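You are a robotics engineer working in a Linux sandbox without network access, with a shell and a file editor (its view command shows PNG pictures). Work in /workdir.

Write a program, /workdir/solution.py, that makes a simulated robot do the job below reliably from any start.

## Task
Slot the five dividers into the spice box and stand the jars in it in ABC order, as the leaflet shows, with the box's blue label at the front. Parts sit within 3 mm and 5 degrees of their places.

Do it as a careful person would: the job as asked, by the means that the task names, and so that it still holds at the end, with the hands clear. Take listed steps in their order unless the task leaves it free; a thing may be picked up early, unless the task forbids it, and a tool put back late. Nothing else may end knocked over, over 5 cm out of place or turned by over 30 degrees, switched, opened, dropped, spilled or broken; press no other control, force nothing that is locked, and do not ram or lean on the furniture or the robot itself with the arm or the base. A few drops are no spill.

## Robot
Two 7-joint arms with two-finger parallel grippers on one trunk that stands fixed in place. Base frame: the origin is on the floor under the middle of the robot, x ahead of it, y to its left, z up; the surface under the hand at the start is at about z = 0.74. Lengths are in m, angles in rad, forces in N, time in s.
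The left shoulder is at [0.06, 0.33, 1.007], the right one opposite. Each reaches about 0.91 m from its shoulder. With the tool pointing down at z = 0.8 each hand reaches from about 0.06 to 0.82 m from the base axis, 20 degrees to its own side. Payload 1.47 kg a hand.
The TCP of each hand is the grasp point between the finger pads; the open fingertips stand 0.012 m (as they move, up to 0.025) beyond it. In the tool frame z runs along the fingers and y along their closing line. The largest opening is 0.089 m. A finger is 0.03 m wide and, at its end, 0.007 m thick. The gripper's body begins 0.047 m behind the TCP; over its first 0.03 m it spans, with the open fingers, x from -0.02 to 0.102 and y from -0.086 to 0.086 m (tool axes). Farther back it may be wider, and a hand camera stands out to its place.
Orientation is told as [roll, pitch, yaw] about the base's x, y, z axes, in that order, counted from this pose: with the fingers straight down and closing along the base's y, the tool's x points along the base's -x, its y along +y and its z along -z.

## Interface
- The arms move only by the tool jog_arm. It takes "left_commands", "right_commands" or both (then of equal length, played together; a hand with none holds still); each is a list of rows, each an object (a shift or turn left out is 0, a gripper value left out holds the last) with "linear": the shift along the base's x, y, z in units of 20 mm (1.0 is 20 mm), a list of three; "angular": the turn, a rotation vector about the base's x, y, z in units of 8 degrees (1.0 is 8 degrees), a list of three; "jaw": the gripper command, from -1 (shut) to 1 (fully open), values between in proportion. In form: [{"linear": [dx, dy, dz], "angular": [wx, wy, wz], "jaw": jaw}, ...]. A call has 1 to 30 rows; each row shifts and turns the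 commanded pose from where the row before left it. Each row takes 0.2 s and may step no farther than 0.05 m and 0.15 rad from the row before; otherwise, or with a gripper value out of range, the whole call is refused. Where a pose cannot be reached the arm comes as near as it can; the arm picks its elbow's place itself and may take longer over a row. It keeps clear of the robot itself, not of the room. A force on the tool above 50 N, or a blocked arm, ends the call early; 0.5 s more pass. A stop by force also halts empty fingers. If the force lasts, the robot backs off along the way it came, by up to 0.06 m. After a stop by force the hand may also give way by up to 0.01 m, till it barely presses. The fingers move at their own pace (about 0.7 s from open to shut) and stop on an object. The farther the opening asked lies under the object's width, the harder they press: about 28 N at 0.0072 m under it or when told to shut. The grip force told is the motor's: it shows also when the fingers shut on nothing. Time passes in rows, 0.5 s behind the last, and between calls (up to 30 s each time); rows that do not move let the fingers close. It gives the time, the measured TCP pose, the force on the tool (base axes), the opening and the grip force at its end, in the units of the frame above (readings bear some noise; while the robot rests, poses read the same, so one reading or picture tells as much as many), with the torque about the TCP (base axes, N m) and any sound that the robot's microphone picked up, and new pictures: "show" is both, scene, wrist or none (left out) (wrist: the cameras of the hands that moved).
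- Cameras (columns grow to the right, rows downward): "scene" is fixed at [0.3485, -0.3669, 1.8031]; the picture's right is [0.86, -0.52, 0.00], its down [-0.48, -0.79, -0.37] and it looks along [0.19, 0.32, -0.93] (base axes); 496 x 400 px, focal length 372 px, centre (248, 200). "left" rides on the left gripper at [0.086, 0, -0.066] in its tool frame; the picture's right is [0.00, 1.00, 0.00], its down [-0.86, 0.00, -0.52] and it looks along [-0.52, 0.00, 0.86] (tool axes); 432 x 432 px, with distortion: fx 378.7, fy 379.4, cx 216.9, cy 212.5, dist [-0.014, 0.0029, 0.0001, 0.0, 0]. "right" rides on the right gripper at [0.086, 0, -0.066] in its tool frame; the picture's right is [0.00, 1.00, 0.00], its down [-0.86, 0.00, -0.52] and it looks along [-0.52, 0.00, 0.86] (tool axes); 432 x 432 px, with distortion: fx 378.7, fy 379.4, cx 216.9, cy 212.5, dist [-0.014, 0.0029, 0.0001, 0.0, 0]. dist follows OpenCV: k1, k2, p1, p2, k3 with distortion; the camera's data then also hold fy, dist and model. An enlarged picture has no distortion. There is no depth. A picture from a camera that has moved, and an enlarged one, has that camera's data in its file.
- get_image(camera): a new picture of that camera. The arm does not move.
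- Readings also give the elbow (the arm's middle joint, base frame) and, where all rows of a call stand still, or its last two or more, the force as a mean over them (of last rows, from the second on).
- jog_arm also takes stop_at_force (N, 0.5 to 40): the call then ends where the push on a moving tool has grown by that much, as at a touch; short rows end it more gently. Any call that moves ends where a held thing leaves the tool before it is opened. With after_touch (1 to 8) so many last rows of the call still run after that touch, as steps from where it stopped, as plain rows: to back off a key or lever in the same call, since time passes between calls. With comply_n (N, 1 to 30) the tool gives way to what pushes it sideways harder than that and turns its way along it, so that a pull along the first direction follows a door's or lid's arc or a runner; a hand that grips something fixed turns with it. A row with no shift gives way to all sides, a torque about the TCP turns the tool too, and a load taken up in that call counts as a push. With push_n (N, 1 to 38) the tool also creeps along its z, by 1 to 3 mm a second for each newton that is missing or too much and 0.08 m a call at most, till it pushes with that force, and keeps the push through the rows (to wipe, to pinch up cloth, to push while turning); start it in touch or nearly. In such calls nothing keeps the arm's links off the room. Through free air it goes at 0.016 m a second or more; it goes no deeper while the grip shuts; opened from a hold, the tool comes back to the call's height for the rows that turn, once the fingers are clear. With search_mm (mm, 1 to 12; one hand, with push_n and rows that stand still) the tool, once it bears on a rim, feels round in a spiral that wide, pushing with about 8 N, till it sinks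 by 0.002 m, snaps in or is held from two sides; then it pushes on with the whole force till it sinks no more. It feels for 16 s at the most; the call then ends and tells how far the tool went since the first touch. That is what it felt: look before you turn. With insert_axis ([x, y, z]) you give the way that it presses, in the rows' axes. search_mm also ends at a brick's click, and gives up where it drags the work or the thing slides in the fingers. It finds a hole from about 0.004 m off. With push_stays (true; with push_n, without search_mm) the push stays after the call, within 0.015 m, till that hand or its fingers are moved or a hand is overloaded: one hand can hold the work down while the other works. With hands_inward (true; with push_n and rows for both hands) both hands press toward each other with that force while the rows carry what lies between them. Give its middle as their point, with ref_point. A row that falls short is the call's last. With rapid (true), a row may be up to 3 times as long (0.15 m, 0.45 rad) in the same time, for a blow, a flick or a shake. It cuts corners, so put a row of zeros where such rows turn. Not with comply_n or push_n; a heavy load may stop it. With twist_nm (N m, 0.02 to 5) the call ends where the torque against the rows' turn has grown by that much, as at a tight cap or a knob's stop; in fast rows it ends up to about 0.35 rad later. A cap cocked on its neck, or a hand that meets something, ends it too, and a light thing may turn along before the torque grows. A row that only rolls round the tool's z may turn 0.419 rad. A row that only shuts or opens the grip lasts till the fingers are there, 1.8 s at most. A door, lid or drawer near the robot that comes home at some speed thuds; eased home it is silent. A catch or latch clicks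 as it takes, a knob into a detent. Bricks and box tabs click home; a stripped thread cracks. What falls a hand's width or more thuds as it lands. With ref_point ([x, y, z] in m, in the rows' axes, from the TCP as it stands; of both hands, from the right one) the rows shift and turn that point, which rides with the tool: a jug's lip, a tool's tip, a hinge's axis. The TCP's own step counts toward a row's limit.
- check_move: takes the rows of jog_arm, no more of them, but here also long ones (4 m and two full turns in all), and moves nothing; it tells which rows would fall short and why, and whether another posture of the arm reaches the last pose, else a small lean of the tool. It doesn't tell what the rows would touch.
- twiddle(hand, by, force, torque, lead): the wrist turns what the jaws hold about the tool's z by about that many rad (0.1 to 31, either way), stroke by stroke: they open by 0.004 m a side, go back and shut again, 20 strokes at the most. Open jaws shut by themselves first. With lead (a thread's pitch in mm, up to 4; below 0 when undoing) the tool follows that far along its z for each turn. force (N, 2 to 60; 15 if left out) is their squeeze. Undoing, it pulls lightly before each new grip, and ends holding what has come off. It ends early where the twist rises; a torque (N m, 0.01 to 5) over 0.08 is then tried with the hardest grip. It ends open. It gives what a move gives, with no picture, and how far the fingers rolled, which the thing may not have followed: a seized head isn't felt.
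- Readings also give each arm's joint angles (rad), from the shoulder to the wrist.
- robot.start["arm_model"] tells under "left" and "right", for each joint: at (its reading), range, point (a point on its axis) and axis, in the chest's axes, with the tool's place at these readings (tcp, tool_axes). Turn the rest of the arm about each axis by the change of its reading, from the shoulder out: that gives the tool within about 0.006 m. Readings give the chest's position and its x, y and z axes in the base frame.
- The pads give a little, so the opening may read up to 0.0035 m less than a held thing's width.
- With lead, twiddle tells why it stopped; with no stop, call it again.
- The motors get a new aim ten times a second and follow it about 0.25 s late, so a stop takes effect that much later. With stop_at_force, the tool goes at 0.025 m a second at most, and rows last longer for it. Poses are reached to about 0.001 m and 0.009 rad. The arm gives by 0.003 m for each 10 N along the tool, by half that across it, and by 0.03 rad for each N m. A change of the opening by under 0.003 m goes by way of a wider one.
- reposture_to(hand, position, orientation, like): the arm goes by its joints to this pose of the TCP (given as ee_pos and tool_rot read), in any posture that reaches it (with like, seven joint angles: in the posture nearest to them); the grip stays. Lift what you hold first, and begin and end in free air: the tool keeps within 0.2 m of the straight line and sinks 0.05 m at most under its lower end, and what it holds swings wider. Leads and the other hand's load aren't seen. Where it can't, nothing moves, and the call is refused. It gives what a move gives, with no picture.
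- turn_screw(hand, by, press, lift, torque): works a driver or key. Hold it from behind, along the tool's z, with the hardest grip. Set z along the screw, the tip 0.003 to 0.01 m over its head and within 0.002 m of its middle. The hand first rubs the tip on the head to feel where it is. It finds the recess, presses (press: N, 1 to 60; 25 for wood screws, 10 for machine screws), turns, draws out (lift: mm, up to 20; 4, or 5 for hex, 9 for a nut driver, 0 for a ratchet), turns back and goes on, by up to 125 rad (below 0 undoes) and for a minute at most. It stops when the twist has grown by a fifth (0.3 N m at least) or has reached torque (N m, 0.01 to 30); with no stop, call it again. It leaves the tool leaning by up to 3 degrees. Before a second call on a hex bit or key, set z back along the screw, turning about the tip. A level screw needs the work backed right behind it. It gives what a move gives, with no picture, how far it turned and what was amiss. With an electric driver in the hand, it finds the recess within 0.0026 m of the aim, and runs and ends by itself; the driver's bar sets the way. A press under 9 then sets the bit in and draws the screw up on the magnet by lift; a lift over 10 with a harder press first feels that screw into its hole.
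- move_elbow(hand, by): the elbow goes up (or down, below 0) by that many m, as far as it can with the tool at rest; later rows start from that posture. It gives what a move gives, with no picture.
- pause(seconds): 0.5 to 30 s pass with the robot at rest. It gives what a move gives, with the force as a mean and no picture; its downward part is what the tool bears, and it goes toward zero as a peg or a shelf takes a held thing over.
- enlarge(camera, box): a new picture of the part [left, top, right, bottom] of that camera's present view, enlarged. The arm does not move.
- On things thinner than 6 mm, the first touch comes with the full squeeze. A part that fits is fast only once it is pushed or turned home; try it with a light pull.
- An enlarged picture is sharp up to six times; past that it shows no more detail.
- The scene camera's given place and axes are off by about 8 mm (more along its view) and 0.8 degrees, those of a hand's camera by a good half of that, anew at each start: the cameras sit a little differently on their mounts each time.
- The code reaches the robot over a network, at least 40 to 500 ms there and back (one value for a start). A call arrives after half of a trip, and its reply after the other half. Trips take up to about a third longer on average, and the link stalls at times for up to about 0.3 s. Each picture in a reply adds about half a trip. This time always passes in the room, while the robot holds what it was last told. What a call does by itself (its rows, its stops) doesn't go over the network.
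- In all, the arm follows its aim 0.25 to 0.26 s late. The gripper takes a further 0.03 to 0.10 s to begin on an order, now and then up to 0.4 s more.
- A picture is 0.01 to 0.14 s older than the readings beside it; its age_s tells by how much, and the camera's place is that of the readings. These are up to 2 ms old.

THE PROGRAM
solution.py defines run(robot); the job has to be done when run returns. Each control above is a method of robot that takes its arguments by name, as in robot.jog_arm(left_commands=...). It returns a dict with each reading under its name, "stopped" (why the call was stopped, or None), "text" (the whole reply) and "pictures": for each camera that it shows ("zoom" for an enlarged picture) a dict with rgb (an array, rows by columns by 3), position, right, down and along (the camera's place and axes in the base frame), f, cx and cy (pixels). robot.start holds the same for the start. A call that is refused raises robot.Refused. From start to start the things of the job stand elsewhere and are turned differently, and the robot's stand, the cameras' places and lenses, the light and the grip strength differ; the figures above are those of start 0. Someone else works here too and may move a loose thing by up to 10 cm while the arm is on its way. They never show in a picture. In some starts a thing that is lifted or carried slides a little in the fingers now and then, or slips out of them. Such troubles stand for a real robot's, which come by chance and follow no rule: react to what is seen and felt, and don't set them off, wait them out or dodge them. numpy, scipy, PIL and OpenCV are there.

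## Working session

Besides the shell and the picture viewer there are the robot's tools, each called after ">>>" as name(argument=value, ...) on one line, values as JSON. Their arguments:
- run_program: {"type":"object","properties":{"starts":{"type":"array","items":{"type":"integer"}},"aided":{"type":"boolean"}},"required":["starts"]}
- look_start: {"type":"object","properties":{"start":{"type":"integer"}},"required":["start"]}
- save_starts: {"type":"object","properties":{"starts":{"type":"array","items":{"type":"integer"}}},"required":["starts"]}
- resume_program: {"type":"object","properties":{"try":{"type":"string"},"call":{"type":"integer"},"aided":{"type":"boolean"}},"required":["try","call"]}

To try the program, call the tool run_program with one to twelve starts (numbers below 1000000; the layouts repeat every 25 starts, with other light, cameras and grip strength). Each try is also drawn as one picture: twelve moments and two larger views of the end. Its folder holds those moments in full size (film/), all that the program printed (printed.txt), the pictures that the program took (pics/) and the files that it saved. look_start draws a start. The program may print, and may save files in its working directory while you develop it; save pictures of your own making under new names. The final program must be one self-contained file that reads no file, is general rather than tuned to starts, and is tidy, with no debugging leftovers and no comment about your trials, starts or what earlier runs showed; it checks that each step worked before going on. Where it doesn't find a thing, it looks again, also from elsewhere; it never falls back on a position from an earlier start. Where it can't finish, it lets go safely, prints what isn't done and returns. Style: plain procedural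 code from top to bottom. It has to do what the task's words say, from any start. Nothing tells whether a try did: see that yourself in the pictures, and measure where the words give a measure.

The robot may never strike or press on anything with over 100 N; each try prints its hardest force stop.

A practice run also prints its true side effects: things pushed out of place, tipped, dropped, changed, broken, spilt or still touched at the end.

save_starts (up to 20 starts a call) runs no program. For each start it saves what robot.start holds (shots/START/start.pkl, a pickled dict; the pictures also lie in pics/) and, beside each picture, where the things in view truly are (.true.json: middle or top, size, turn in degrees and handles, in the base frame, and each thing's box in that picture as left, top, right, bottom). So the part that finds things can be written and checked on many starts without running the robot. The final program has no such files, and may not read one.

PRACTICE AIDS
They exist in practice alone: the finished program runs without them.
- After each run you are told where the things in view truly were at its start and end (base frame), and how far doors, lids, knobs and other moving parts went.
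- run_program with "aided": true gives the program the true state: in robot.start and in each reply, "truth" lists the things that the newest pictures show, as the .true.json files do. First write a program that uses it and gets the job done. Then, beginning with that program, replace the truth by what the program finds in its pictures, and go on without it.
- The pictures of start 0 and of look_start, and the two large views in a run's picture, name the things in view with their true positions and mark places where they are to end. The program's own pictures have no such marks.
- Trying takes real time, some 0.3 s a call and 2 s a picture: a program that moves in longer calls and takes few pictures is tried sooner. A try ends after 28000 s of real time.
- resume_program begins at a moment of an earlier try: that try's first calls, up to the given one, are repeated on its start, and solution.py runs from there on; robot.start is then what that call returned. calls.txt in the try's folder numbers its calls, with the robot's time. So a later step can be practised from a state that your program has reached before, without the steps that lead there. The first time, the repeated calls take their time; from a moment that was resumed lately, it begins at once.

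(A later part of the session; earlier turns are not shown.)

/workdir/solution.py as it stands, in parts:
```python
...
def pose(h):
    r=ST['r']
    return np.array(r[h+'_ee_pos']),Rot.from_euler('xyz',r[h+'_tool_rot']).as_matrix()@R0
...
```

View /workdir/v/a.png

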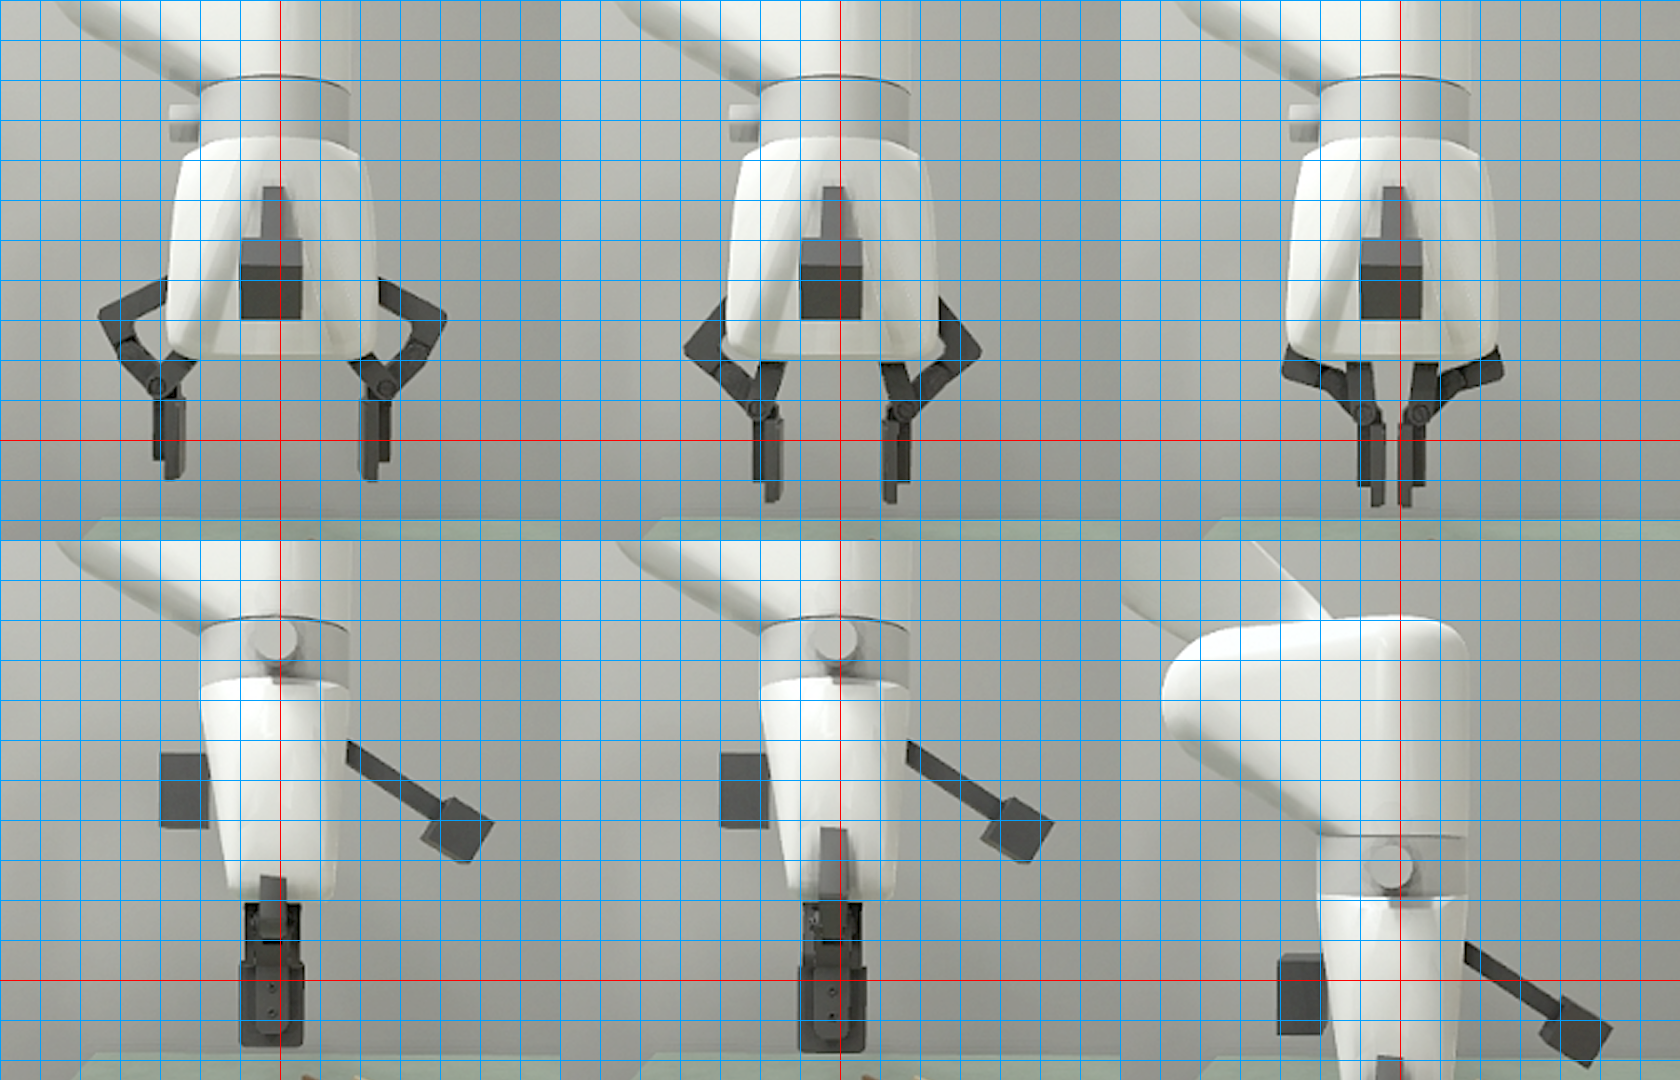

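```bash
mkdir -p /workdir/src; cd /workdir/src; cat > a_head.py <<'E'
"""Slot the five dividers into the spice box and stand the jars in it in ABC order.

The hand cameras are first calibrated on the box. The box is then drawn to where the arms reach it, with its
label to the front. The parts go in in the leaflet's order; each is looked at before it is taken and after it
is placed. Lengths are in m and angles in rad, in the base frame unless said otherwise.
"""
import math

import cv2
import numpy as np
from scipy.optimize import least_squares, linear_sum_assignment
from scipy.spatial.transform import Rotation

TABLE = 0.74
UP = np.array([0.0, 0.0, 1.0])

# The box's own frame: x along its length, y from the label's side to the back.
BOX_HALF = np.array([0.1235, 0.0945])
BOX_RIM = TABLE + 0.052
BOX_FLOOR = TABLE + 0.006
PITCH = 0.058

DIVIDER_LENGTH = {"long": 0.233, "short": 0.175}
DIVIDER_HEIGHT = 0.040
DIVIDER_THICK = 0.005
DIVIDER_TOP = BOX_FLOOR + DIVIDER_HEIGHT

JAR_RADIUS = 0.0215
JAR_HEIGHT = 0.078

SHOULDER = {"left": np.array([0.06, 0.33, 1.007]), "right": np.array([0.06, -0.33, 1.007])}
FULL_OPENING = 0.089
CAMERA_PLACE = np.array([0.086, 0.0, -0.066])
CAMERA_SLANT = 0.543
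EASY_STRETCH = 0.625
FULL_STRETCH = 0.644
WRIST_RANGE = math.radians(155)

state = {}


E
cat > b_geom.py <<'E'
# ---------------------------------------------------------------- geometry

def wrap(angle):
    return (angle + math.pi) % (2 * math.pi) - math.pi


def unit(vector):
    return vector / (np.linalg.norm(vector, axis=-1, keepdims=True) + 1e-12)


def toward(angle):
    return np.array([math.cos(angle), math.sin(angle), 0.0])


def angle_of(vector):
    return math.atan2(vector[1], vector[0])


def at_height(point, z):
    return np.array([point[0], point[1], z])


def rotation(vector):
    return Rotation.from_rotvec(vector).as_matrix()


def turn_between(axes_from, axes_to):
    return Rotation.from_matrix(axes_to @ axes_from.T).as_rotvec()


def place(pose, points):
    """Points of a standing thing's own frame (z as in the base frame) in the base frame; pose is x, y, yaw."""
    return np.asarray(points, float) @ rotation(pose[2] * UP).T + [pose[0], pose[1], 0.0]


def local(pose, points):
    return (np.asarray(points, float) - [pose[0], pose[1], 0.0]) @ rotation(pose[2] * UP)


def tool_axes(heading, lean=(0.0, 0.0)):
    """Tool axes with the camera's side toward heading and the fingers swung from straight down toward lean."""
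    return rotation([lean[1], -lean[0], 0.0]) @ rotation(heading * UP) @ np.diag([1.0, -1.0, -1.0])


def heading_and_lean(axes):
    lean = unit(axes[:2, 2]) * math.acos(np.clip(-axes[2, 2], -1, 1))
    return angle_of(rotation([-lean[1], lean[0], 0.0]) @ axes[:, 0]), lean


def bearing(hand, point):
    return angle_of(point[:2] - SHOULDER[hand][:2])


def wrist_angle(hand, point, axes):
    """How far the last joint is from the middle of its range, roughly."""
    return wrap(heading_and_lean(axes)[0] - bearing(hand, point))


def stretch(hand, point, axes):
    """Distance from the shoulder to the wrist for a tool pose; the straight arm has 0.649."""
    span = point - 0.2468 * axes[:, 2] - SHOULDER[hand]
    along = span @ axes[:, 2]
    return math.hypot(np.linalg.norm(span - along * axes[:, 2]) - 0.076, along)


def reaches(hand, point, axes, limit=EASY_STRETCH):
    return 0.2 < stretch(hand, point, axes) < limit and abs(wrist_angle(hand, point, axes)) < WRIST_RANGE


def fingertip(opening):
    """How far the fingertips stand beyond the TCP."""
    return float(np.interp(opening, [0.0, 0.03, 0.05, 0.07, 0.089], [0.025, 0.025, 0.023, 0.019, 0.012]))


def hand_blocks(opening):
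    """The hand as blocks (low corner, high corner) in the tool frame, the fingers' parts first."""
    tip, pad = fingertip(opening), opening / 2
    knuckle = 0.054 + 0.38 * opening
    finger = [((-0.015, pad, tip - 0.042), (0.015, pad + 0.007, tip)),
              ((-0.009, pad + 0.007, tip - 0.046), (0.009, pad + 0.013, tip - 0.010)),
              ((-0.015, pad - 0.002, tip - 0.075), (0.015, pad + 0.018, tip - 0.041)),
              ((-0.007, pad, tip - 0.075), (0.007, pad + 0.030, tip - 0.052)),
              ((-0.007, pad, tip - 0.095), (0.007, knuckle, tip - 0.062))]
    mirrored = [((low[0], -high[1], low[2]), (high[0], -low[1], high[2])) for low, high in finger]
    body = [((-0.025, -0.053, -0.085), (0.025, 0.053, -0.047)),
            ((-0.058, -0.053, -0.125), (0.040, 0.053, -0.083)),
            ((-0.040, -0.055, -0.295), (0.040, 0.055, -0.125)),
            ((0.072, -0.016, -0.100), (0.112, 0.016, -0.062)),
            ((0.040, -0.006, -0.125), (0.080, 0.006, -0.090))]
    return np.array(finger + mirrored + body)


def block_points(low, high, spacing):
    ticks = [np.linspace(a, b, int(math.ceil((b - a) / spacing)) + 1) for a, b in zip(low, high)]
    grid = np.stack(np.meshgrid(*ticks, indexing="ij"), -1).reshape(-1, 3)
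    return grid[((grid == low) | (grid == high)).any(1)]


E
cat > c_move.py <<'E'
# ---------------------------------------------------------------- moving

def reading(hand, name):
    return state["reply"][hand + "_" + name]


def tool_pose(hand):
    axes = Rotation.from_euler("xyz", reading(hand, "tool_rot")).as_matrix() @ np.diag([-1.0, 1.0, -1.0])
    return np.array(reading(hand, "ee_pos")), axes


def row(shift=(0.0, 0.0, 0.0), turn=(0.0, 0.0, 0.0)):
    return {"linear": [float(v) / 0.02 for v in shift], "angular": [math.degrees(v) / 8 for v in turn]}


def jog(hand, rows, **options):
    """Play rows on one hand; gives why it was stopped, or None."""
    for first in range(0, len(rows), 30):
        part = {hand + "_commands": rows[first:first + 30]}
        state["reply"] = state["robot"].jog_arm(**part, **options)
        if state["reply"]["stopped"]:
            state["aim"][hand] = tool_pose(hand)
            break
    return state["reply"]["stopped"]


def leg(hand, start, goal, wrist, speed):
    """Tool poses, a row apart, from start to goal; the wrist stays within its range. Gives its last angle too."""
    (heading, lean), (_, goal_lean) = heading_and_lean(start[1]), heading_and_lean(goal[1])
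    swing = wrap(bearing(hand, goal[0]) - bearing(hand, start[0]))
    turn = wrist_angle(hand, *goal) - wrist + swing
    if abs(wrap(turn)) < 0.2:
        turn = wrap(turn)
    angle = np.linalg.norm(turn_between(tool_axes(0, lean), tool_axes(0, goal_lean))) + abs(turn)
    steps = max(np.linalg.norm(goal[0] - start[0]) / (0.2 * speed), angle / 0.135, 1e-6)
    weights = np.ones(math.ceil(steps)) if steps < 2 else np.r_[0.35, 0.7, np.ones(math.ceil(steps) - 2), 0.7, 0.35]
    return [(start[0] + t * (goal[0] - start[0]), tool_axes(heading + t * turn, lean + t * (goal_lean - lean)))
            for t in np.cumsum(weights) / weights.sum()], wrist + turn - swing


def route(hand, goals, speed):
    start = state["aim"][hand]
    joint = reading(hand, "joint angles")[6] * (1 if hand == "left" else -1)
    wrist = joint + wrap(wrist_angle(hand, *start) - joint)
    poses = [start]
    for goal in goals:
        more, wrist = leg(hand, poses[-1], goal, wrist, speed)
        poses += more
    return poses


def move(hand, goals, speed=0.2, opening=None, rest=0, **options):
    """Take the tool through the goals (point, axes); gives why it was stopped, or None."""
    poses = route(hand, goals, speed)
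    rows = [row(b[0] - a[0], turn_between(a[1], b[1])) for a, b in zip(poses, poses[1:])]
    rows += [row() for _ in range(rest)]
    if opening is not None:
        rows[0]["jaw"] = 2 * opening / FULL_OPENING - 1
    state["aim"][hand] = poses[-1]
    return jog(hand, rows, **options)


def set_opening(hand, opening):
    jog(hand, [{"jaw": 2 * opening / FULL_OPENING - 1}])
    return reading(hand, "gripper_width")


E
cat > dbg.py <<'E'
import pickle
LOG={'views':[]}
def keep(tag,hand,p):
    p=dict(p); p['tag']=tag; p['hand']=hand; p['opening']=reading(hand,'gripper_width'); p['tool']=tool_pose(hand); p['q']=reading(hand,'joint angles'); p['time']=state['reply']['time_s']
    LOG['views'].append(p)
def flush(): pickle.dump(LOG,open('log.pkl','wb'))
E
cat > collect.py <<'E'
def view_pose(hand, target, wrist, distance, slant=(0.0, 0.0)):
    out = bearing(hand, target)
    for extra in np.arange(0, 0.9, 0.05):
        lean = np.array(slant) + extra * toward(out)[:2]
        axes = tool_axes(out + wrist, lean) @ rotation([0.0, CAMERA_SLANT, 0.0])
        point = target - distance * tool_axes(0, lean)[:, 2] - axes @ CAMERA_PLACE
        if reaches(hand, point, axes):
            return point, axes
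def shot(hand,tag,target,wrist,distance,slant=(0,0),again=False):
    g=view_pose(hand,np.array(target,float),math.radians(wrist),distance,slant)
    if g is None: print(tag,'unreachable'); return
    s=move(hand,[g],rest=1); p,R=tool_pose(hand)
    e=np.linalg.norm(p-g[0]); a=np.linalg.norm(turn_between(R,g[1]))
    if s or e>0.004 or a>0.02: print(tag,s,g[0].round(3),round(e,4),round(a,3),reading(hand,'joint angles'))
    r=state['robot'].get_image(camera=hand); keep(tag,hand,r['pictures'][hand])
    for t in r['truth']:
        if ('stand' in t['name'] or 'leaf' in t['name'] or 'thyme' in t['name'] or 'turm' in t['name']): LOG['extra'][t['name']]=t
def run(robot):
    state.update(robot=robot,reply=robot.start); state['aim']={h:tool_pose(h) for h in SHOULDER}
    T=robot.start['truth']; LOG['truth']=T; LOG['extra']={}; LOG['scene']=robot.start['pictures']['scene']
    b=[t for t in T if t['name']=='spice box'][0]; c=at_height(b['centre'],0.78)
    rack=np.mean([t['centre'] for t in T if 'divider' in t['name']],0); ry=math.radians([t['yaw'] for t in T if 'divider' in t['name']][0])
    park={'left':(np.array([0.30,0.55,1.05]),tool_axes(0.7)),'right':(np.array([0.30,-0.55,1.05]),tool_axes(-0.7))}
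    move('left',[park['left']])
    for h,ys in (('right',(-0.38,-0.12,0.08)),('left',(0.38,0.14))):
        for y in ys: shot(h,'survey',[0.66,y,0.76],0,0.5,(0.1,0))
        for w,d,sl in ((-130,0.36,(0,0)),(-45,0.30,(0,0)),(45,0.40,(0,0)),(130,0.32,(0,0))): shot(h,'cal',c,w,d,sl)
        n=toward(math.radians(b['yaw']+90))[:2]
        if n@toward(bearing(h,c))[:2]<0: n=-n
        shot(h,'label',c,0,0.36,0.75*n)
        if h=='right':
            shot(h,'rack',rack,math.degrees(wrap(2*(ry-bearing(h,rack)))/2),0.30)
            shot(h,'rack',rack,math.degrees(wrap(2*(ry+math.pi/2-bearing(h,rack)))/2),0.30)
        else:
            for x,y in ((0.55,0.12),(0.75,0.12),(0.75,0.36),(0.55,0.36)): shot(h,'jars',[x,y+c[1]+0.07,0.818],0,0.3)
        move(h,[park[h]])
    flush()
E
cat a_head.py b_geom.py c_move.py dbg.py collect.py > ../solution.py
```

```text
(no output)
```

>>> run_program(starts=[0,17,4,12], aided=true)

```text
start 0: the program ran to its end; ended at 117 s after 48 calls; force stops 0; side effects: none; picture: runs/014_start0/film.png
truly, at the start (base frame, m): spice box middle [0.623, -0.129, 0.766], turned 153.0 degrees; long divider middle [0.605, -0.427, 0.766], turned -102.0 degrees; long divider middle [0.527, -0.411, 0.766], turned -102.0 degrees; short divider middle [0.488, -0.403, 0.766], turned -102.0 degrees; short divider middle [0.566, -0.419, 0.766], turned -102.0 degrees; short divider middle [0.644, -0.435, 0.766], turned -102.0 degrees; anise jar middle [0.639, 0.229, 0.779], turned -104.0 degrees; basil jar middle [0.808, 0.104, 0.779], turned -105.0 degrees; chilli jar middle [0.545, 0.303, 0.779], turned -87.0 degrees; dill jar middle [0.632, 0.078, 0.779], turned -93.0 degrees; fennel jar middle [0.757, 0.314, 0.779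], turned -69.0 degrees; ginger jar middle [0.534, 0.057, 0.779], turned 175.0 degrees; mace jar middle [0.66, 0.309, 0.779], turned -73.0 degrees; nutmeg jar middle [0.43, 0.13, 0.779], turned -109.0 degrees; pepper jar middle [0.73, 0.102, 0.779], turned -79.0 degrees; salt jar middle [0.619, 0.152, 0.779], turned -121.0 degrees
truly, at the end (base frame, m): spice box middle [0.623, -0.129, 0.766], turned 153.0 degrees; long divider middle [0.605, -0.427, 0.766], turned -102.0 degrees; long divider middle [0.527, -0.411, 0.766], turned -102.0 degrees; short divider middle [0.488, -0.403, 0.766], turned -102.0 degrees; short divider middle [0.566, -0.419, 0.766], turned -102.0 degrees; short divider middle [0.644, -0.435, 0.766], turned -102.0 degrees; anise jar middle [0.639, 0.229, 0.779], turned -104.0 degrees; basil jar middle [0.808, 0.104, 0.779], turned -105.0 degrees; chilli jar middle [0.545, 0.303, 0.779], turned -87.0 degrees; dill jar middle [0.632, 0.078, 0.779], turned -93.0 degrees; fennel jar middle [0.757, 0.314, 0.779], turned -69.0 degrees; ginger jar middle [0.534, 0.057, 0.779], turned 175.0 degrees; mace jar middle [0.66, 0.309, 0.779], turned -73.0 degrees; nutmeg jar middle [0.43, 0.13, 0.779], turned -109.0 degrees; pepper jar middle [0.73, 0.102, 0.779], turned -79.0 degrees; salt jar middle [0.619, 0.152, 0.779], turned -121.0 degrees
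jars None [0.515 0.08  1.017] 0.0044 0.004 [0.681, -0.211, -0.176, 2.332, -0.082, 0.476, 0.059]
jars None [0.711 0.303 1.017] 0.005 0.008 [0.415, 0.243, -0.408, 1.827, 0.187, 0.559, -0.134]

start 17: the program ran to its end; ended at 104 s after 46 calls; force stops 0; side effects: none; picture: runs/014_start17/film.png
truly, at the start (base frame, m): spice box middle [0.598, 0.01, 0.766], turned -176.0 degrees; long divider middle [0.603, -0.233, 0.766], turned -52.0 degrees; long divider middle [0.54, -0.282, 0.766], turned -52.0 degrees; short divider middle [0.508, -0.307, 0.766], turned -52.0 degrees; short divider middle [0.571, -0.258, 0.766], turned -52.0 degrees; short divider middle [0.635, -0.209, 0.766], turned -52.0 degrees; anise jar middle [0.628, 0.391, 0.779], turned -99.0 degrees; basil jar middle [0.71, 0.29, 0.779], turned -94.0 degrees; chilli jar middle [0.472, 0.482, 0.779], turned -166.0 degrees; dill jar middle [0.625, 0.158, 0.779], turned -113.0 degrees; fennel jar middle [0.774, 0.375, 0.779], turned 90.0 degrees; ginger jar middle [0.543, 0.16, 0.779], turned -95.0 degrees; mace jar middle [0.602, 0.492, 0.779], turned -68.0 degrees; nutmeg jar middle [0.532, 0.389, 0.779], turned -110.0 degrees; pepper jar middle [0.647, 0.238, 0.779], turned -100.0 degrees; salt jar middle [0.63, 0.317, 0.779], turned -116.0 degrees
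truly, at the end (base frame, m): spice box middle [0.598, 0.01, 0.766], turned -176.0 degrees; long divider middle [0.603, -0.233, 0.766], turned -52.0 degrees; long divider middle [0.54, -0.282, 0.766], turned -52.0 degrees; short divider middle [0.508, -0.307, 0.766], turned -52.0 degrees; short divider middle [0.571, -0.258, 0.766], turned -52.0 degrees; short divider middle [0.635, -0.209, 0.766], turned -52.0 degrees; anise jar middle [0.628, 0.391, 0.779], turned -99.0 degrees; basil jar middle [0.71, 0.29, 0.779], turned -94.0 degrees; chilli jar middle [0.472, 0.482, 0.779], turned -166.0 degrees; dill jar middle [0.625, 0.158, 0.779], turned -113.0 degrees; fennel jar middle [0.774, 0.375, 0.779], turned 90.0 degrees; ginger jar middle [0.543, 0.16, 0.779], turned -95.0 degrees; mace jar middle [0.602, 0.492, 0.779], turned -68.0 degrees; nutmeg jar middle [0.532, 0.389, 0.779], turned -110.0 degrees; pepper jar middle [0.647, 0.238, 0.779], turned -100.0 degrees; salt jar middle [0.63, 0.317, 0.779], turned -116.0 degrees
label None [0.552 0.2   0.954] 0.0046 0.005 [0.07, -0.035, -0.094, 2.421, 1.63, 0.894, -1.62]
jars None [0.512 0.21  1.017] 0.0045 0.005 [-0.248, -0.435, 0.499, 2.475, 0.393, 0.532, -0.274]
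jars None [0.711 0.207 1.017] 0.0048 0.004 [-0.316, 0.309, 0.564, 1.765, -0.29, 0.581, 0.192]
jars None [0.711 0.434 1.017] 0.0044 0.003 [-0.518, 0.271, 0.398, 1.785, -0.19, 0.569, 0.126]
jars None [0.511 0.431 1.017] 0.0046 0.007 [-0.567, -0.431, 0.342, 2.503, 0.29, 0.511, -0.208]

start 4: the program ran to its end; ended at 121 s after 48 calls; force stops 0; side effects: none; picture: runs/014_start4/film.png
truly, at the start (base frame, m): spice box middle [0.692, -0.115, 0.766], turned -96.0 degrees; long divider middle [0.641, -0.4, 0.766], turned -85.0 degrees; long divider middle [0.561, -0.407, 0.766], turned -85.0 degrees; short divider middle [0.521, -0.41, 0.766], turned -85.0 degrees; short divider middle [0.601, -0.404, 0.766], turned -85.0 degrees; short divider middle [0.681, -0.397, 0.766], turned -85.0 degrees; anise jar middle [0.744, 0.231, 0.779], turned -92.0 degrees; basil jar middle [0.876, 0.16, 0.779], turned -126.0 degrees; chilli jar middle [0.582, 0.269, 0.779], turned -96.0 degrees; dill jar middle [0.731, 0.07, 0.779], turned -105.0 degrees; fennel jar middle [0.83, 0.341, 0.779], turned -56.0 degrees; ginger jar middle [0.623, 0.067, 0.779], turned -97.0 degrees; mace jar middle [0.721, 0.342, 0.779], turned -58.0 degrees; nutmeg jar middle [0.664, 0.222, 0.779], turned -99.0 degrees; pepper jar middle [0.876, -0.04, 0.779], turned 173.0 degrees; salt jar middle [0.735, 0.146, 0.779], turned -133.0 degrees
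truly, at the end (base frame, m): spice box middle [0.692, -0.115, 0.766], turned -96.0 degrees; long divider middle [0.641, -0.4, 0.766], turned -85.0 degrees; long divider middle [0.561, -0.407, 0.766], turned -85.0 degrees; short divider middle [0.521, -0.41, 0.766], turned -85.0 degrees; short divider middle [0.601, -0.404, 0.766], turned -85.0 degrees; short divider middle [0.681, -0.397, 0.766], turned -85.0 degrees; anise jar middle [0.744, 0.231, 0.779], turned -92.0 degrees; basil jar middle [0.876, 0.16, 0.779], turned -126.0 degrees; chilli jar middle [0.582, 0.269, 0.779], turned -96.0 degrees; dill jar middle [0.731, 0.07, 0.779], turned -105.0 degrees; fennel jar middle [0.83, 0.341, 0.779], turned -56.0 degrees; ginger jar middle [0.623, 0.067, 0.779], turned -97.0 degrees; mace jar middle [0.721, 0.342, 0.779], turned -58.0 degrees; nutmeg jar middle [0.664, 0.222, 0.779], turned -99.0 degrees; pepper jar middle [0.876, -0.04, 0.779], turned 173.0 degrees; salt jar middle [0.735, 0.146, 0.779], turned -133.0 degrees
jars None [0.713 0.089 1.017] 0.0389 0.022 [0.585, 1.103, -1.365, 0.503, -1.819, -1.365, 2.84]
jars None [0.71  0.316 1.017] 0.0417 0.029 [0.644, 0.981, -1.52, 1.258, -1.799, -1.288, 2.426]
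jars None [0.51  0.316 1.017] 0.0421 0.03 [1.445, 0.836, -2.105, 2.241, -1.951, -1.182, 2.002]

start 12: the program ran to its end; ended at 123 s after 47 calls; force stops 0; side effects: none; picture: runs/014_start12/film.png
truly, at the start (base frame, m): spice box middle [0.726, -0.069, 0.766], turned -96.0 degrees; long divider middle [0.771, -0.347, 0.766], turned -61.0 degrees; long divider middle [0.701, -0.385, 0.766], turned -61.0 degrees; short divider middle [0.666, -0.404, 0.766], turned -61.0 degrees; short divider middle [0.736, -0.366, 0.766], turned -61.0 degrees; short divider middle [0.806, -0.328, 0.766], turned -61.0 degrees; anise jar middle [0.742, 0.277, 0.779], turned -64.0 degrees; basil jar middle [0.859, 0.205, 0.779], turned -103.0 degrees; chilli jar middle [0.558, 0.264, 0.779], turned -95.0 degrees; dill jar middle [0.733, 0.118, 0.779], turned -100.0 degrees; fennel jar middle [0.914, 0.333, 0.779], turned -6.0 degrees; ginger jar middle [0.571, 0.033, 0.779], turned -89.0 degrees; mace jar middle [0.68, 0.394, 0.779], turned -112.0 degrees; nutmeg jar middle [0.624, 0.295, 0.779], turned -89.0 degrees; pepper jar middle [0.884, 0.118, 0.779], turned -87.0 degrees; salt jar middle [0.623, 0.111, 0.779], turned -125.0 degrees
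truly, at the end (base frame, m): spice box middle [0.726, -0.069, 0.766], turned -96.0 degrees; long divider middle [0.771, -0.347, 0.766], turned -61.0 degrees; long divider middle [0.701, -0.385, 0.766], turned -61.0 degrees; short divider middle [0.666, -0.404, 0.766], turned -61.0 degrees; short divider middle [0.736, -0.366, 0.766], turned -61.0 degrees; short divider middle [0.806, -0.328, 0.766], turned -61.0 degrees; anise jar middle [0.742, 0.277, 0.779], turned -64.0 degrees; basil jar middle [0.859, 0.205, 0.779], turned -103.0 degrees; chilli jar middle [0.558, 0.264, 0.779], turned -95.0 degrees; dill jar middle [0.733, 0.118, 0.779], turned -100.0 degrees; fennel jar middle [0.914, 0.333, 0.779], turned -6.0 degrees; ginger jar middle [0.571, 0.033, 0.779], turned -89.0 degrees; mace jar middle [0.68, 0.394, 0.779], turned -112.0 degrees; nutmeg jar middle [0.624, 0.295, 0.779], turned -89.0 degrees; pepper jar middle [0.884, 0.118, 0.779], turned -87.0 degrees; salt jar middle [0.623, 0.111, 0.779], turned -125.0 degrees
```

```bash
cd /workdir && ls && ls src runs && cat src/a_head.py src/b_geom.py src/c_move.py src/dbg.py src/collect.py
```

```text
cal0.py
cal26.npy
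e1.py
e2.py
e3.py
e4.py
e5.py
e6.py
explib.py
mont.py
ortho_hand.py
pics
runs
shots
show.py
solution.py
src
start0
truthlib.py
v
runs:
002_start1
004_start26
005_start26
006_start26
007_start26
008_start26
009_start26
010_start26
011_start2
011_start3
011_start4
011_start5
012_start11
012_start13
012_start15
012_start17
012_start18
012_start6
012_start7
012_start9
013_start26
014_start0
014_start12
014_start17
014_start4

src:
a_head.py
b_geom.py
c_move.py
collect.py
dbg.py
"""Slot the five dividers into the spice box and stand the jars in it in ABC order.

The hand cameras are first calibrated on the box. The box is then drawn to where the arms reach it, with its
label to the front. The parts go in in the leaflet's order; each is looked at before it is taken and after it
is placed. Lengths are in m and angles in rad, in the base frame unless said otherwise.
"""
import math

import cv2
import numpy as np
from scipy.optimize import least_squares, linear_sum_assignment
from scipy.spatial.transform import Rotation

TABLE = 0.74
UP = np.array([0.0, 0.0, 1.0])

# The box's own frame: x along its length, y from the label's side to the back.
BOX_HALF = np.array([0.1235, 0.0945])
BOX_RIM = TABLE + 0.052
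BOX_FLOOR = TABLE + 0.006
PITCH = 0.058

DIVIDER_LENGTH = {"long": 0.233, "short": 0.175}
DIVIDER_HEIGHT = 0.040
DIVIDER_THICK = 0.005
DIVIDER_TOP = BOX_FLOOR + DIVIDER_HEIGHT

JAR_RADIUS = 0.0215
JAR_HEIGHT = 0.078

SHOULDER = {"left": np.array([0.06, 0.33, 1.007]), "right": np.array([0.06, -0.33, 1.007])}
FULL_OPENING = 0.089
CAMERA_PLACE = np.array([0.086, 0.0, -0.066])
CAMERA_SLANT = 0.543
EASY_STRETCH = 0.625
FULL_STRETCH = 0.644
WRIST_RANGE = math.radians(155)

state = {}


# ---------------------------------------------------------------- geometry

def wrap(angle):
    return (angle + math.pi) % (2 * math.pi) - math.pi


def unit(vector):
    return vector / (np.linalg.norm(vector, axis=-1, keepdims=True) + 1e-12)


def toward(angle):
    return np.array([math.cos(angle), math.sin(angle), 0.0])


def angle_of(vector):
    return math.atan2(vector[1], vector[0])


def at_height(point, z):
    return np.array([point[0], point[1], z])


def rotation(vector):
    return Rotation.from_rotvec(vector).as_matrix()


def turn_between(axes_from, axes_to):
    return Rotation.from_matrix(axes_to @ axes_from.T).as_rotvec()


def place(pose, points):
    """Points of a standing thing's own frame (z as in the base frame) in the base frame; pose is x, y, yaw."""
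    return np.asarray(points, float) @ rotation(pose[2] * UP).T + [pose[0], pose[1], 0.0]


def local(pose, points):
    return (np.asarray(points, float) - [pose[0], pose[1], 0.0]) @ rotation(pose[2] * UP)


def tool_axes(heading, lean=(0.0, 0.0)):
    """Tool axes with the camera's side toward heading and the fingers swung from straight down toward lean."""
    return rotation([lean[1], -lean[0], 0.0]) @ rotation(heading * UP) @ np.diag([1.0, -1.0, -1.0])


def heading_and_lean(axes):
    lean = unit(axes[:2, 2]) * math.acos(np.clip(-axes[2, 2], -1, 1))
    return angle_of(rotation([-lean[1], lean[0], 0.0]) @ axes[:, 0]), lean


def bearing(hand, point):
    return angle_of(point[:2] - SHOULDER[hand][:2])


def wrist_angle(hand, point, axes):
    """How far the last joint is from the middle of its range, roughly."""
    return wrap(heading_and_lean(axes)[0] - bearing(hand, point))


def stretch(hand, point, axes):
    """Distance from the shoulder to the wrist for a tool pose; the straight arm has 0.649."""
    span = point - 0.2468 * axes[:, 2] - SHOULDER[hand]
    along = span @ axes[:, 2]
    return math.hypot(np.linalg.norm(span - along * axes[:, 2]) - 0.076, along)


def reaches(hand, point, axes, limit=EASY_STRETCH):
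    return 0.2 < stretch(hand, point, axes) < limit and abs(wrist_angle(hand, point, axes)) < WRIST_RANGE


def fingertip(opening):
    """How far the fingertips stand beyond the TCP."""
    return float(np.interp(opening, [0.0, 0.03, 0.05, 0.07, 0.089], [0.025, 0.025, 0.023, 0.019, 0.012]))


def hand_blocks(opening):
    """The hand as blocks (low corner, high corner) in the tool frame, the fingers' parts first."""
    tip, pad = fingertip(opening), opening / 2
    knuckle = 0.054 + 0.38 * opening
    finger = [((-0.015, pad, tip - 0.042), (0.015, pad + 0.007, tip)),
              ((-0.009, pad + 0.007, tip - 0.046), (0.009, pad + 0.013, tip - 0.010)),
              ((-0.015, pad - 0.002, tip - 0.075), (0.015, pad + 0.018, tip - 0.041)),
              ((-0.007, pad, tip - 0.075), (0.007, pad + 0.030, tip - 0.052)),
              ((-0.007, pad, tip - 0.095), (0.007, knuckle, tip - 0.062))]
    mirrored = [((low[0], -high[1], low[2]), (high[0], -low[1], high[2])) for low, high in finger]
    body = [((-0.025, -0.053, -0.085), (0.025, 0.053, -0.047)),
            ((-0.058, -0.053, -0.125), (0.040, 0.053, -0.083)),
            ((-0.040, -0.055, -0.295), (0.040, 0.055, -0.125)),
            ((0.072, -0.016, -0.100), (0.112, 0.016, -0.062)),
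            ((0.040, -0.006, -0.125), (0.080, 0.006, -0.090))]
    return np.array(finger + mirrored + body)


def block_points(low, high, spacing):
    ticks = [np.linspace(a, b, int(math.ceil((b - a) / spacing)) + 1) for a, b in zip(low, high)]
    grid = np.stack(np.meshgrid(*ticks, indexing="ij"), -1).reshape(-1, 3)
    return grid[((grid == low) | (grid == high)).any(1)]


# ---------------------------------------------------------------- moving

def reading(hand, name):
    return state["reply"][hand + "_" + name]


def tool_pose(hand):
    axes = Rotation.from_euler("xyz", reading(hand, "tool_rot")).as_matrix() @ np.diag([-1.0, 1.0, -1.0])
    return np.array(reading(hand, "ee_pos")), axes


def row(shift=(0.0, 0.0, 0.0), turn=(0.0, 0.0, 0.0)):
    return {"linear": [float(v) / 0.02 for v in shift], "angular": [math.degrees(v) / 8 for v in turn]}


def jog(hand, rows, **options):
    """Play rows on one hand; gives why it was stopped, or None."""
    for first in range(0, len(rows), 30):
        part = {hand + "_commands": rows[first:first + 30]}
        state["reply"] = state["robot"].jog_arm(**part, **options)
        if state["reply"]["stopped"]:
            state["aim"][hand] = tool_pose(hand)
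            break
    return state["reply"]["stopped"]


def leg(hand, start, goal, wrist, speed):
    """Tool poses, a row apart, from start to goal; the wrist stays within its range. Gives its last angle too."""
    (heading, lean), (_, goal_lean) = heading_and_lean(start[1]), heading_and_lean(goal[1])
    swing = wrap(bearing(hand, goal[0]) - bearing(hand, start[0]))
    turn = wrist_angle(hand, *goal) - wrist + swing
    if abs(wrap(turn)) < 0.2:
        turn = wrap(turn)
    angle = np.linalg.norm(turn_between(tool_axes(0, lean), tool_axes(0, goal_lean))) + abs(turn)
    steps = max(np.linalg.norm(goal[0] - start[0]) / (0.2 * speed), angle / 0.135, 1e-6)
    weights = np.ones(math.ceil(steps)) if steps < 2 else np.r_[0.35, 0.7, np.ones(math.ceil(steps) - 2), 0.7, 0.35]
    return [(start[0] + t * (goal[0] - start[0]), tool_axes(heading + t * turn, lean + t * (goal_lean - lean)))
            for t in np.cumsum(weights) / weights.sum()], wrist + turn - swing


def route(hand, goals, speed):
    start = state["aim"][hand]
    joint = reading(hand, "joint angles")[6] * (1 if hand == "left" else -1)
    wrist = joint + wrap(wrist_angle(hand, *start) - joint)
    poses = [start]
    for goal in goals:
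        more, wrist = leg(hand, poses[-1], goal, wrist, speed)
        poses += more
    return poses


def move(hand, goals, speed=0.2, opening=None, rest=0, **options):
    """Take the tool through the goals (point, axes); gives why it was stopped, or None."""
    poses = route(hand, goals, speed)
    rows = [row(b[0] - a[0], turn_between(a[1], b[1])) for a, b in zip(poses, poses[1:])]
    rows += [row() for _ in range(rest)]
    if opening is not None:
        rows[0]["jaw"] = 2 * opening / FULL_OPENING - 1
    state["aim"][hand] = poses[-1]
    return jog(hand, rows, **options)


def set_opening(hand, opening):
    jog(hand, [{"jaw": 2 * opening / FULL_OPENING - 1}])
    return reading(hand, "gripper_width")


import pickle
LOG={'views':[]}
def keep(tag,hand,p):
    p=dict(p); p['tag']=tag; p['hand']=hand; p['opening']=reading(hand,'gripper_width'); p['tool']=tool_pose(hand); p['q']=reading(hand,'joint angles'); p['time']=state['reply']['time_s']
    LOG['views'].append(p)
def flush(): pickle.dump(LOG,open('log.pkl','wb'))
def view_pose(hand, target, wrist, distance, slant=(0.0, 0.0)):
    out = bearing(hand, target)
    for extra in np.arange(0, 0.9, 0.05):
        lean = np.array(slant) + extra * toward(out)[:2]
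        axes = tool_axes(out + wrist, lean) @ rotation([0.0, CAMERA_SLANT, 0.0])
        point = target - distance * tool_axes(0, lean)[:, 2] - axes @ CAMERA_PLACE
        if reaches(hand, point, axes):
            return point, axes
def shot(hand,tag,target,wrist,distance,slant=(0,0),again=False):
    g=view_pose(hand,np.array(target,float),math.radians(wrist),distance,slant)
    if g is None: print(tag,'unreachable'); return
    s=move(hand,[g],rest=1); p,R=tool_pose(hand)
    e=np.linalg.norm(p-g[0]); a=np.linalg.norm(turn_between(R,g[1]))
    if s or e>0.004 or a>0.02: print(tag,s,g[0].round(3),round(e,4),round(a,3),reading(hand,'joint angles'))
    r=state['robot'].get_image(camera=hand); keep(tag,hand,r['pictures'][hand])
    for t in r['truth']:
        if ('stand' in t['name'] or 'leaf' in t['name'] or 'thyme' in t['name'] or 'turm' in t['name']): LOG['extra'][t['name']]=t
def run(robot):
    state.update(robot=robot,reply=robot.start); state['aim']={h:tool_pose(h) for h in SHOULDER}
    T=robot.start['truth']; LOG['truth']=T; LOG['extra']={}; LOG['scene']=robot.start['pictures']['scene']
    b=[t for t in T if t['name']=='spice box'][0]; c=at_height(b['centre'],0.78)
    rack=np.mean([t['centre'] for t in T if 'divider' in t['name']],0); ry=math.radians([t['yaw'] for t in T if 'divider' in t['name']][0])
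    park={'left':(np.array([0.30,0.55,1.05]),tool_axes(0.7)),'right':(np.array([0.30,-0.55,1.05]),tool_axes(-0.7))}
    move('left',[park['left']])
    for h,ys in (('right',(-0.38,-0.12,0.08)),('left',(0.38,0.14))):
        for y in ys: shot(h,'survey',[0.66,y,0.76],0,0.5,(0.1,0))
        for w,d,sl in ((-130,0.36,(0,0)),(-45,0.30,(0,0)),(45,0.40,(0,0)),(130,0.32,(0,0))): shot(h,'cal',c,w,d,sl)
        n=toward(math.radians(b['yaw']+90))[:2]
        if n@toward(bearing(h,c))[:2]<0: n=-n
        shot(h,'label',c,0,0.36,0.75*n)
        if h=='right':
            shot(h,'rack',rack,math.degrees(wrap(2*(ry-bearing(h,rack)))/2),0.30)
            shot(h,'rack',rack,math.degrees(wrap(2*(ry+math.pi/2-bearing(h,rack)))/2),0.30)
        else:
            for x,y in ((0.55,0.12),(0.75,0.12),(0.75,0.36),(0.55,0.36)): shot(h,'jars',[x,y+c[1]+0.07,0.818],0,0.3)
        move(h,[park[h]])
    flush()
```

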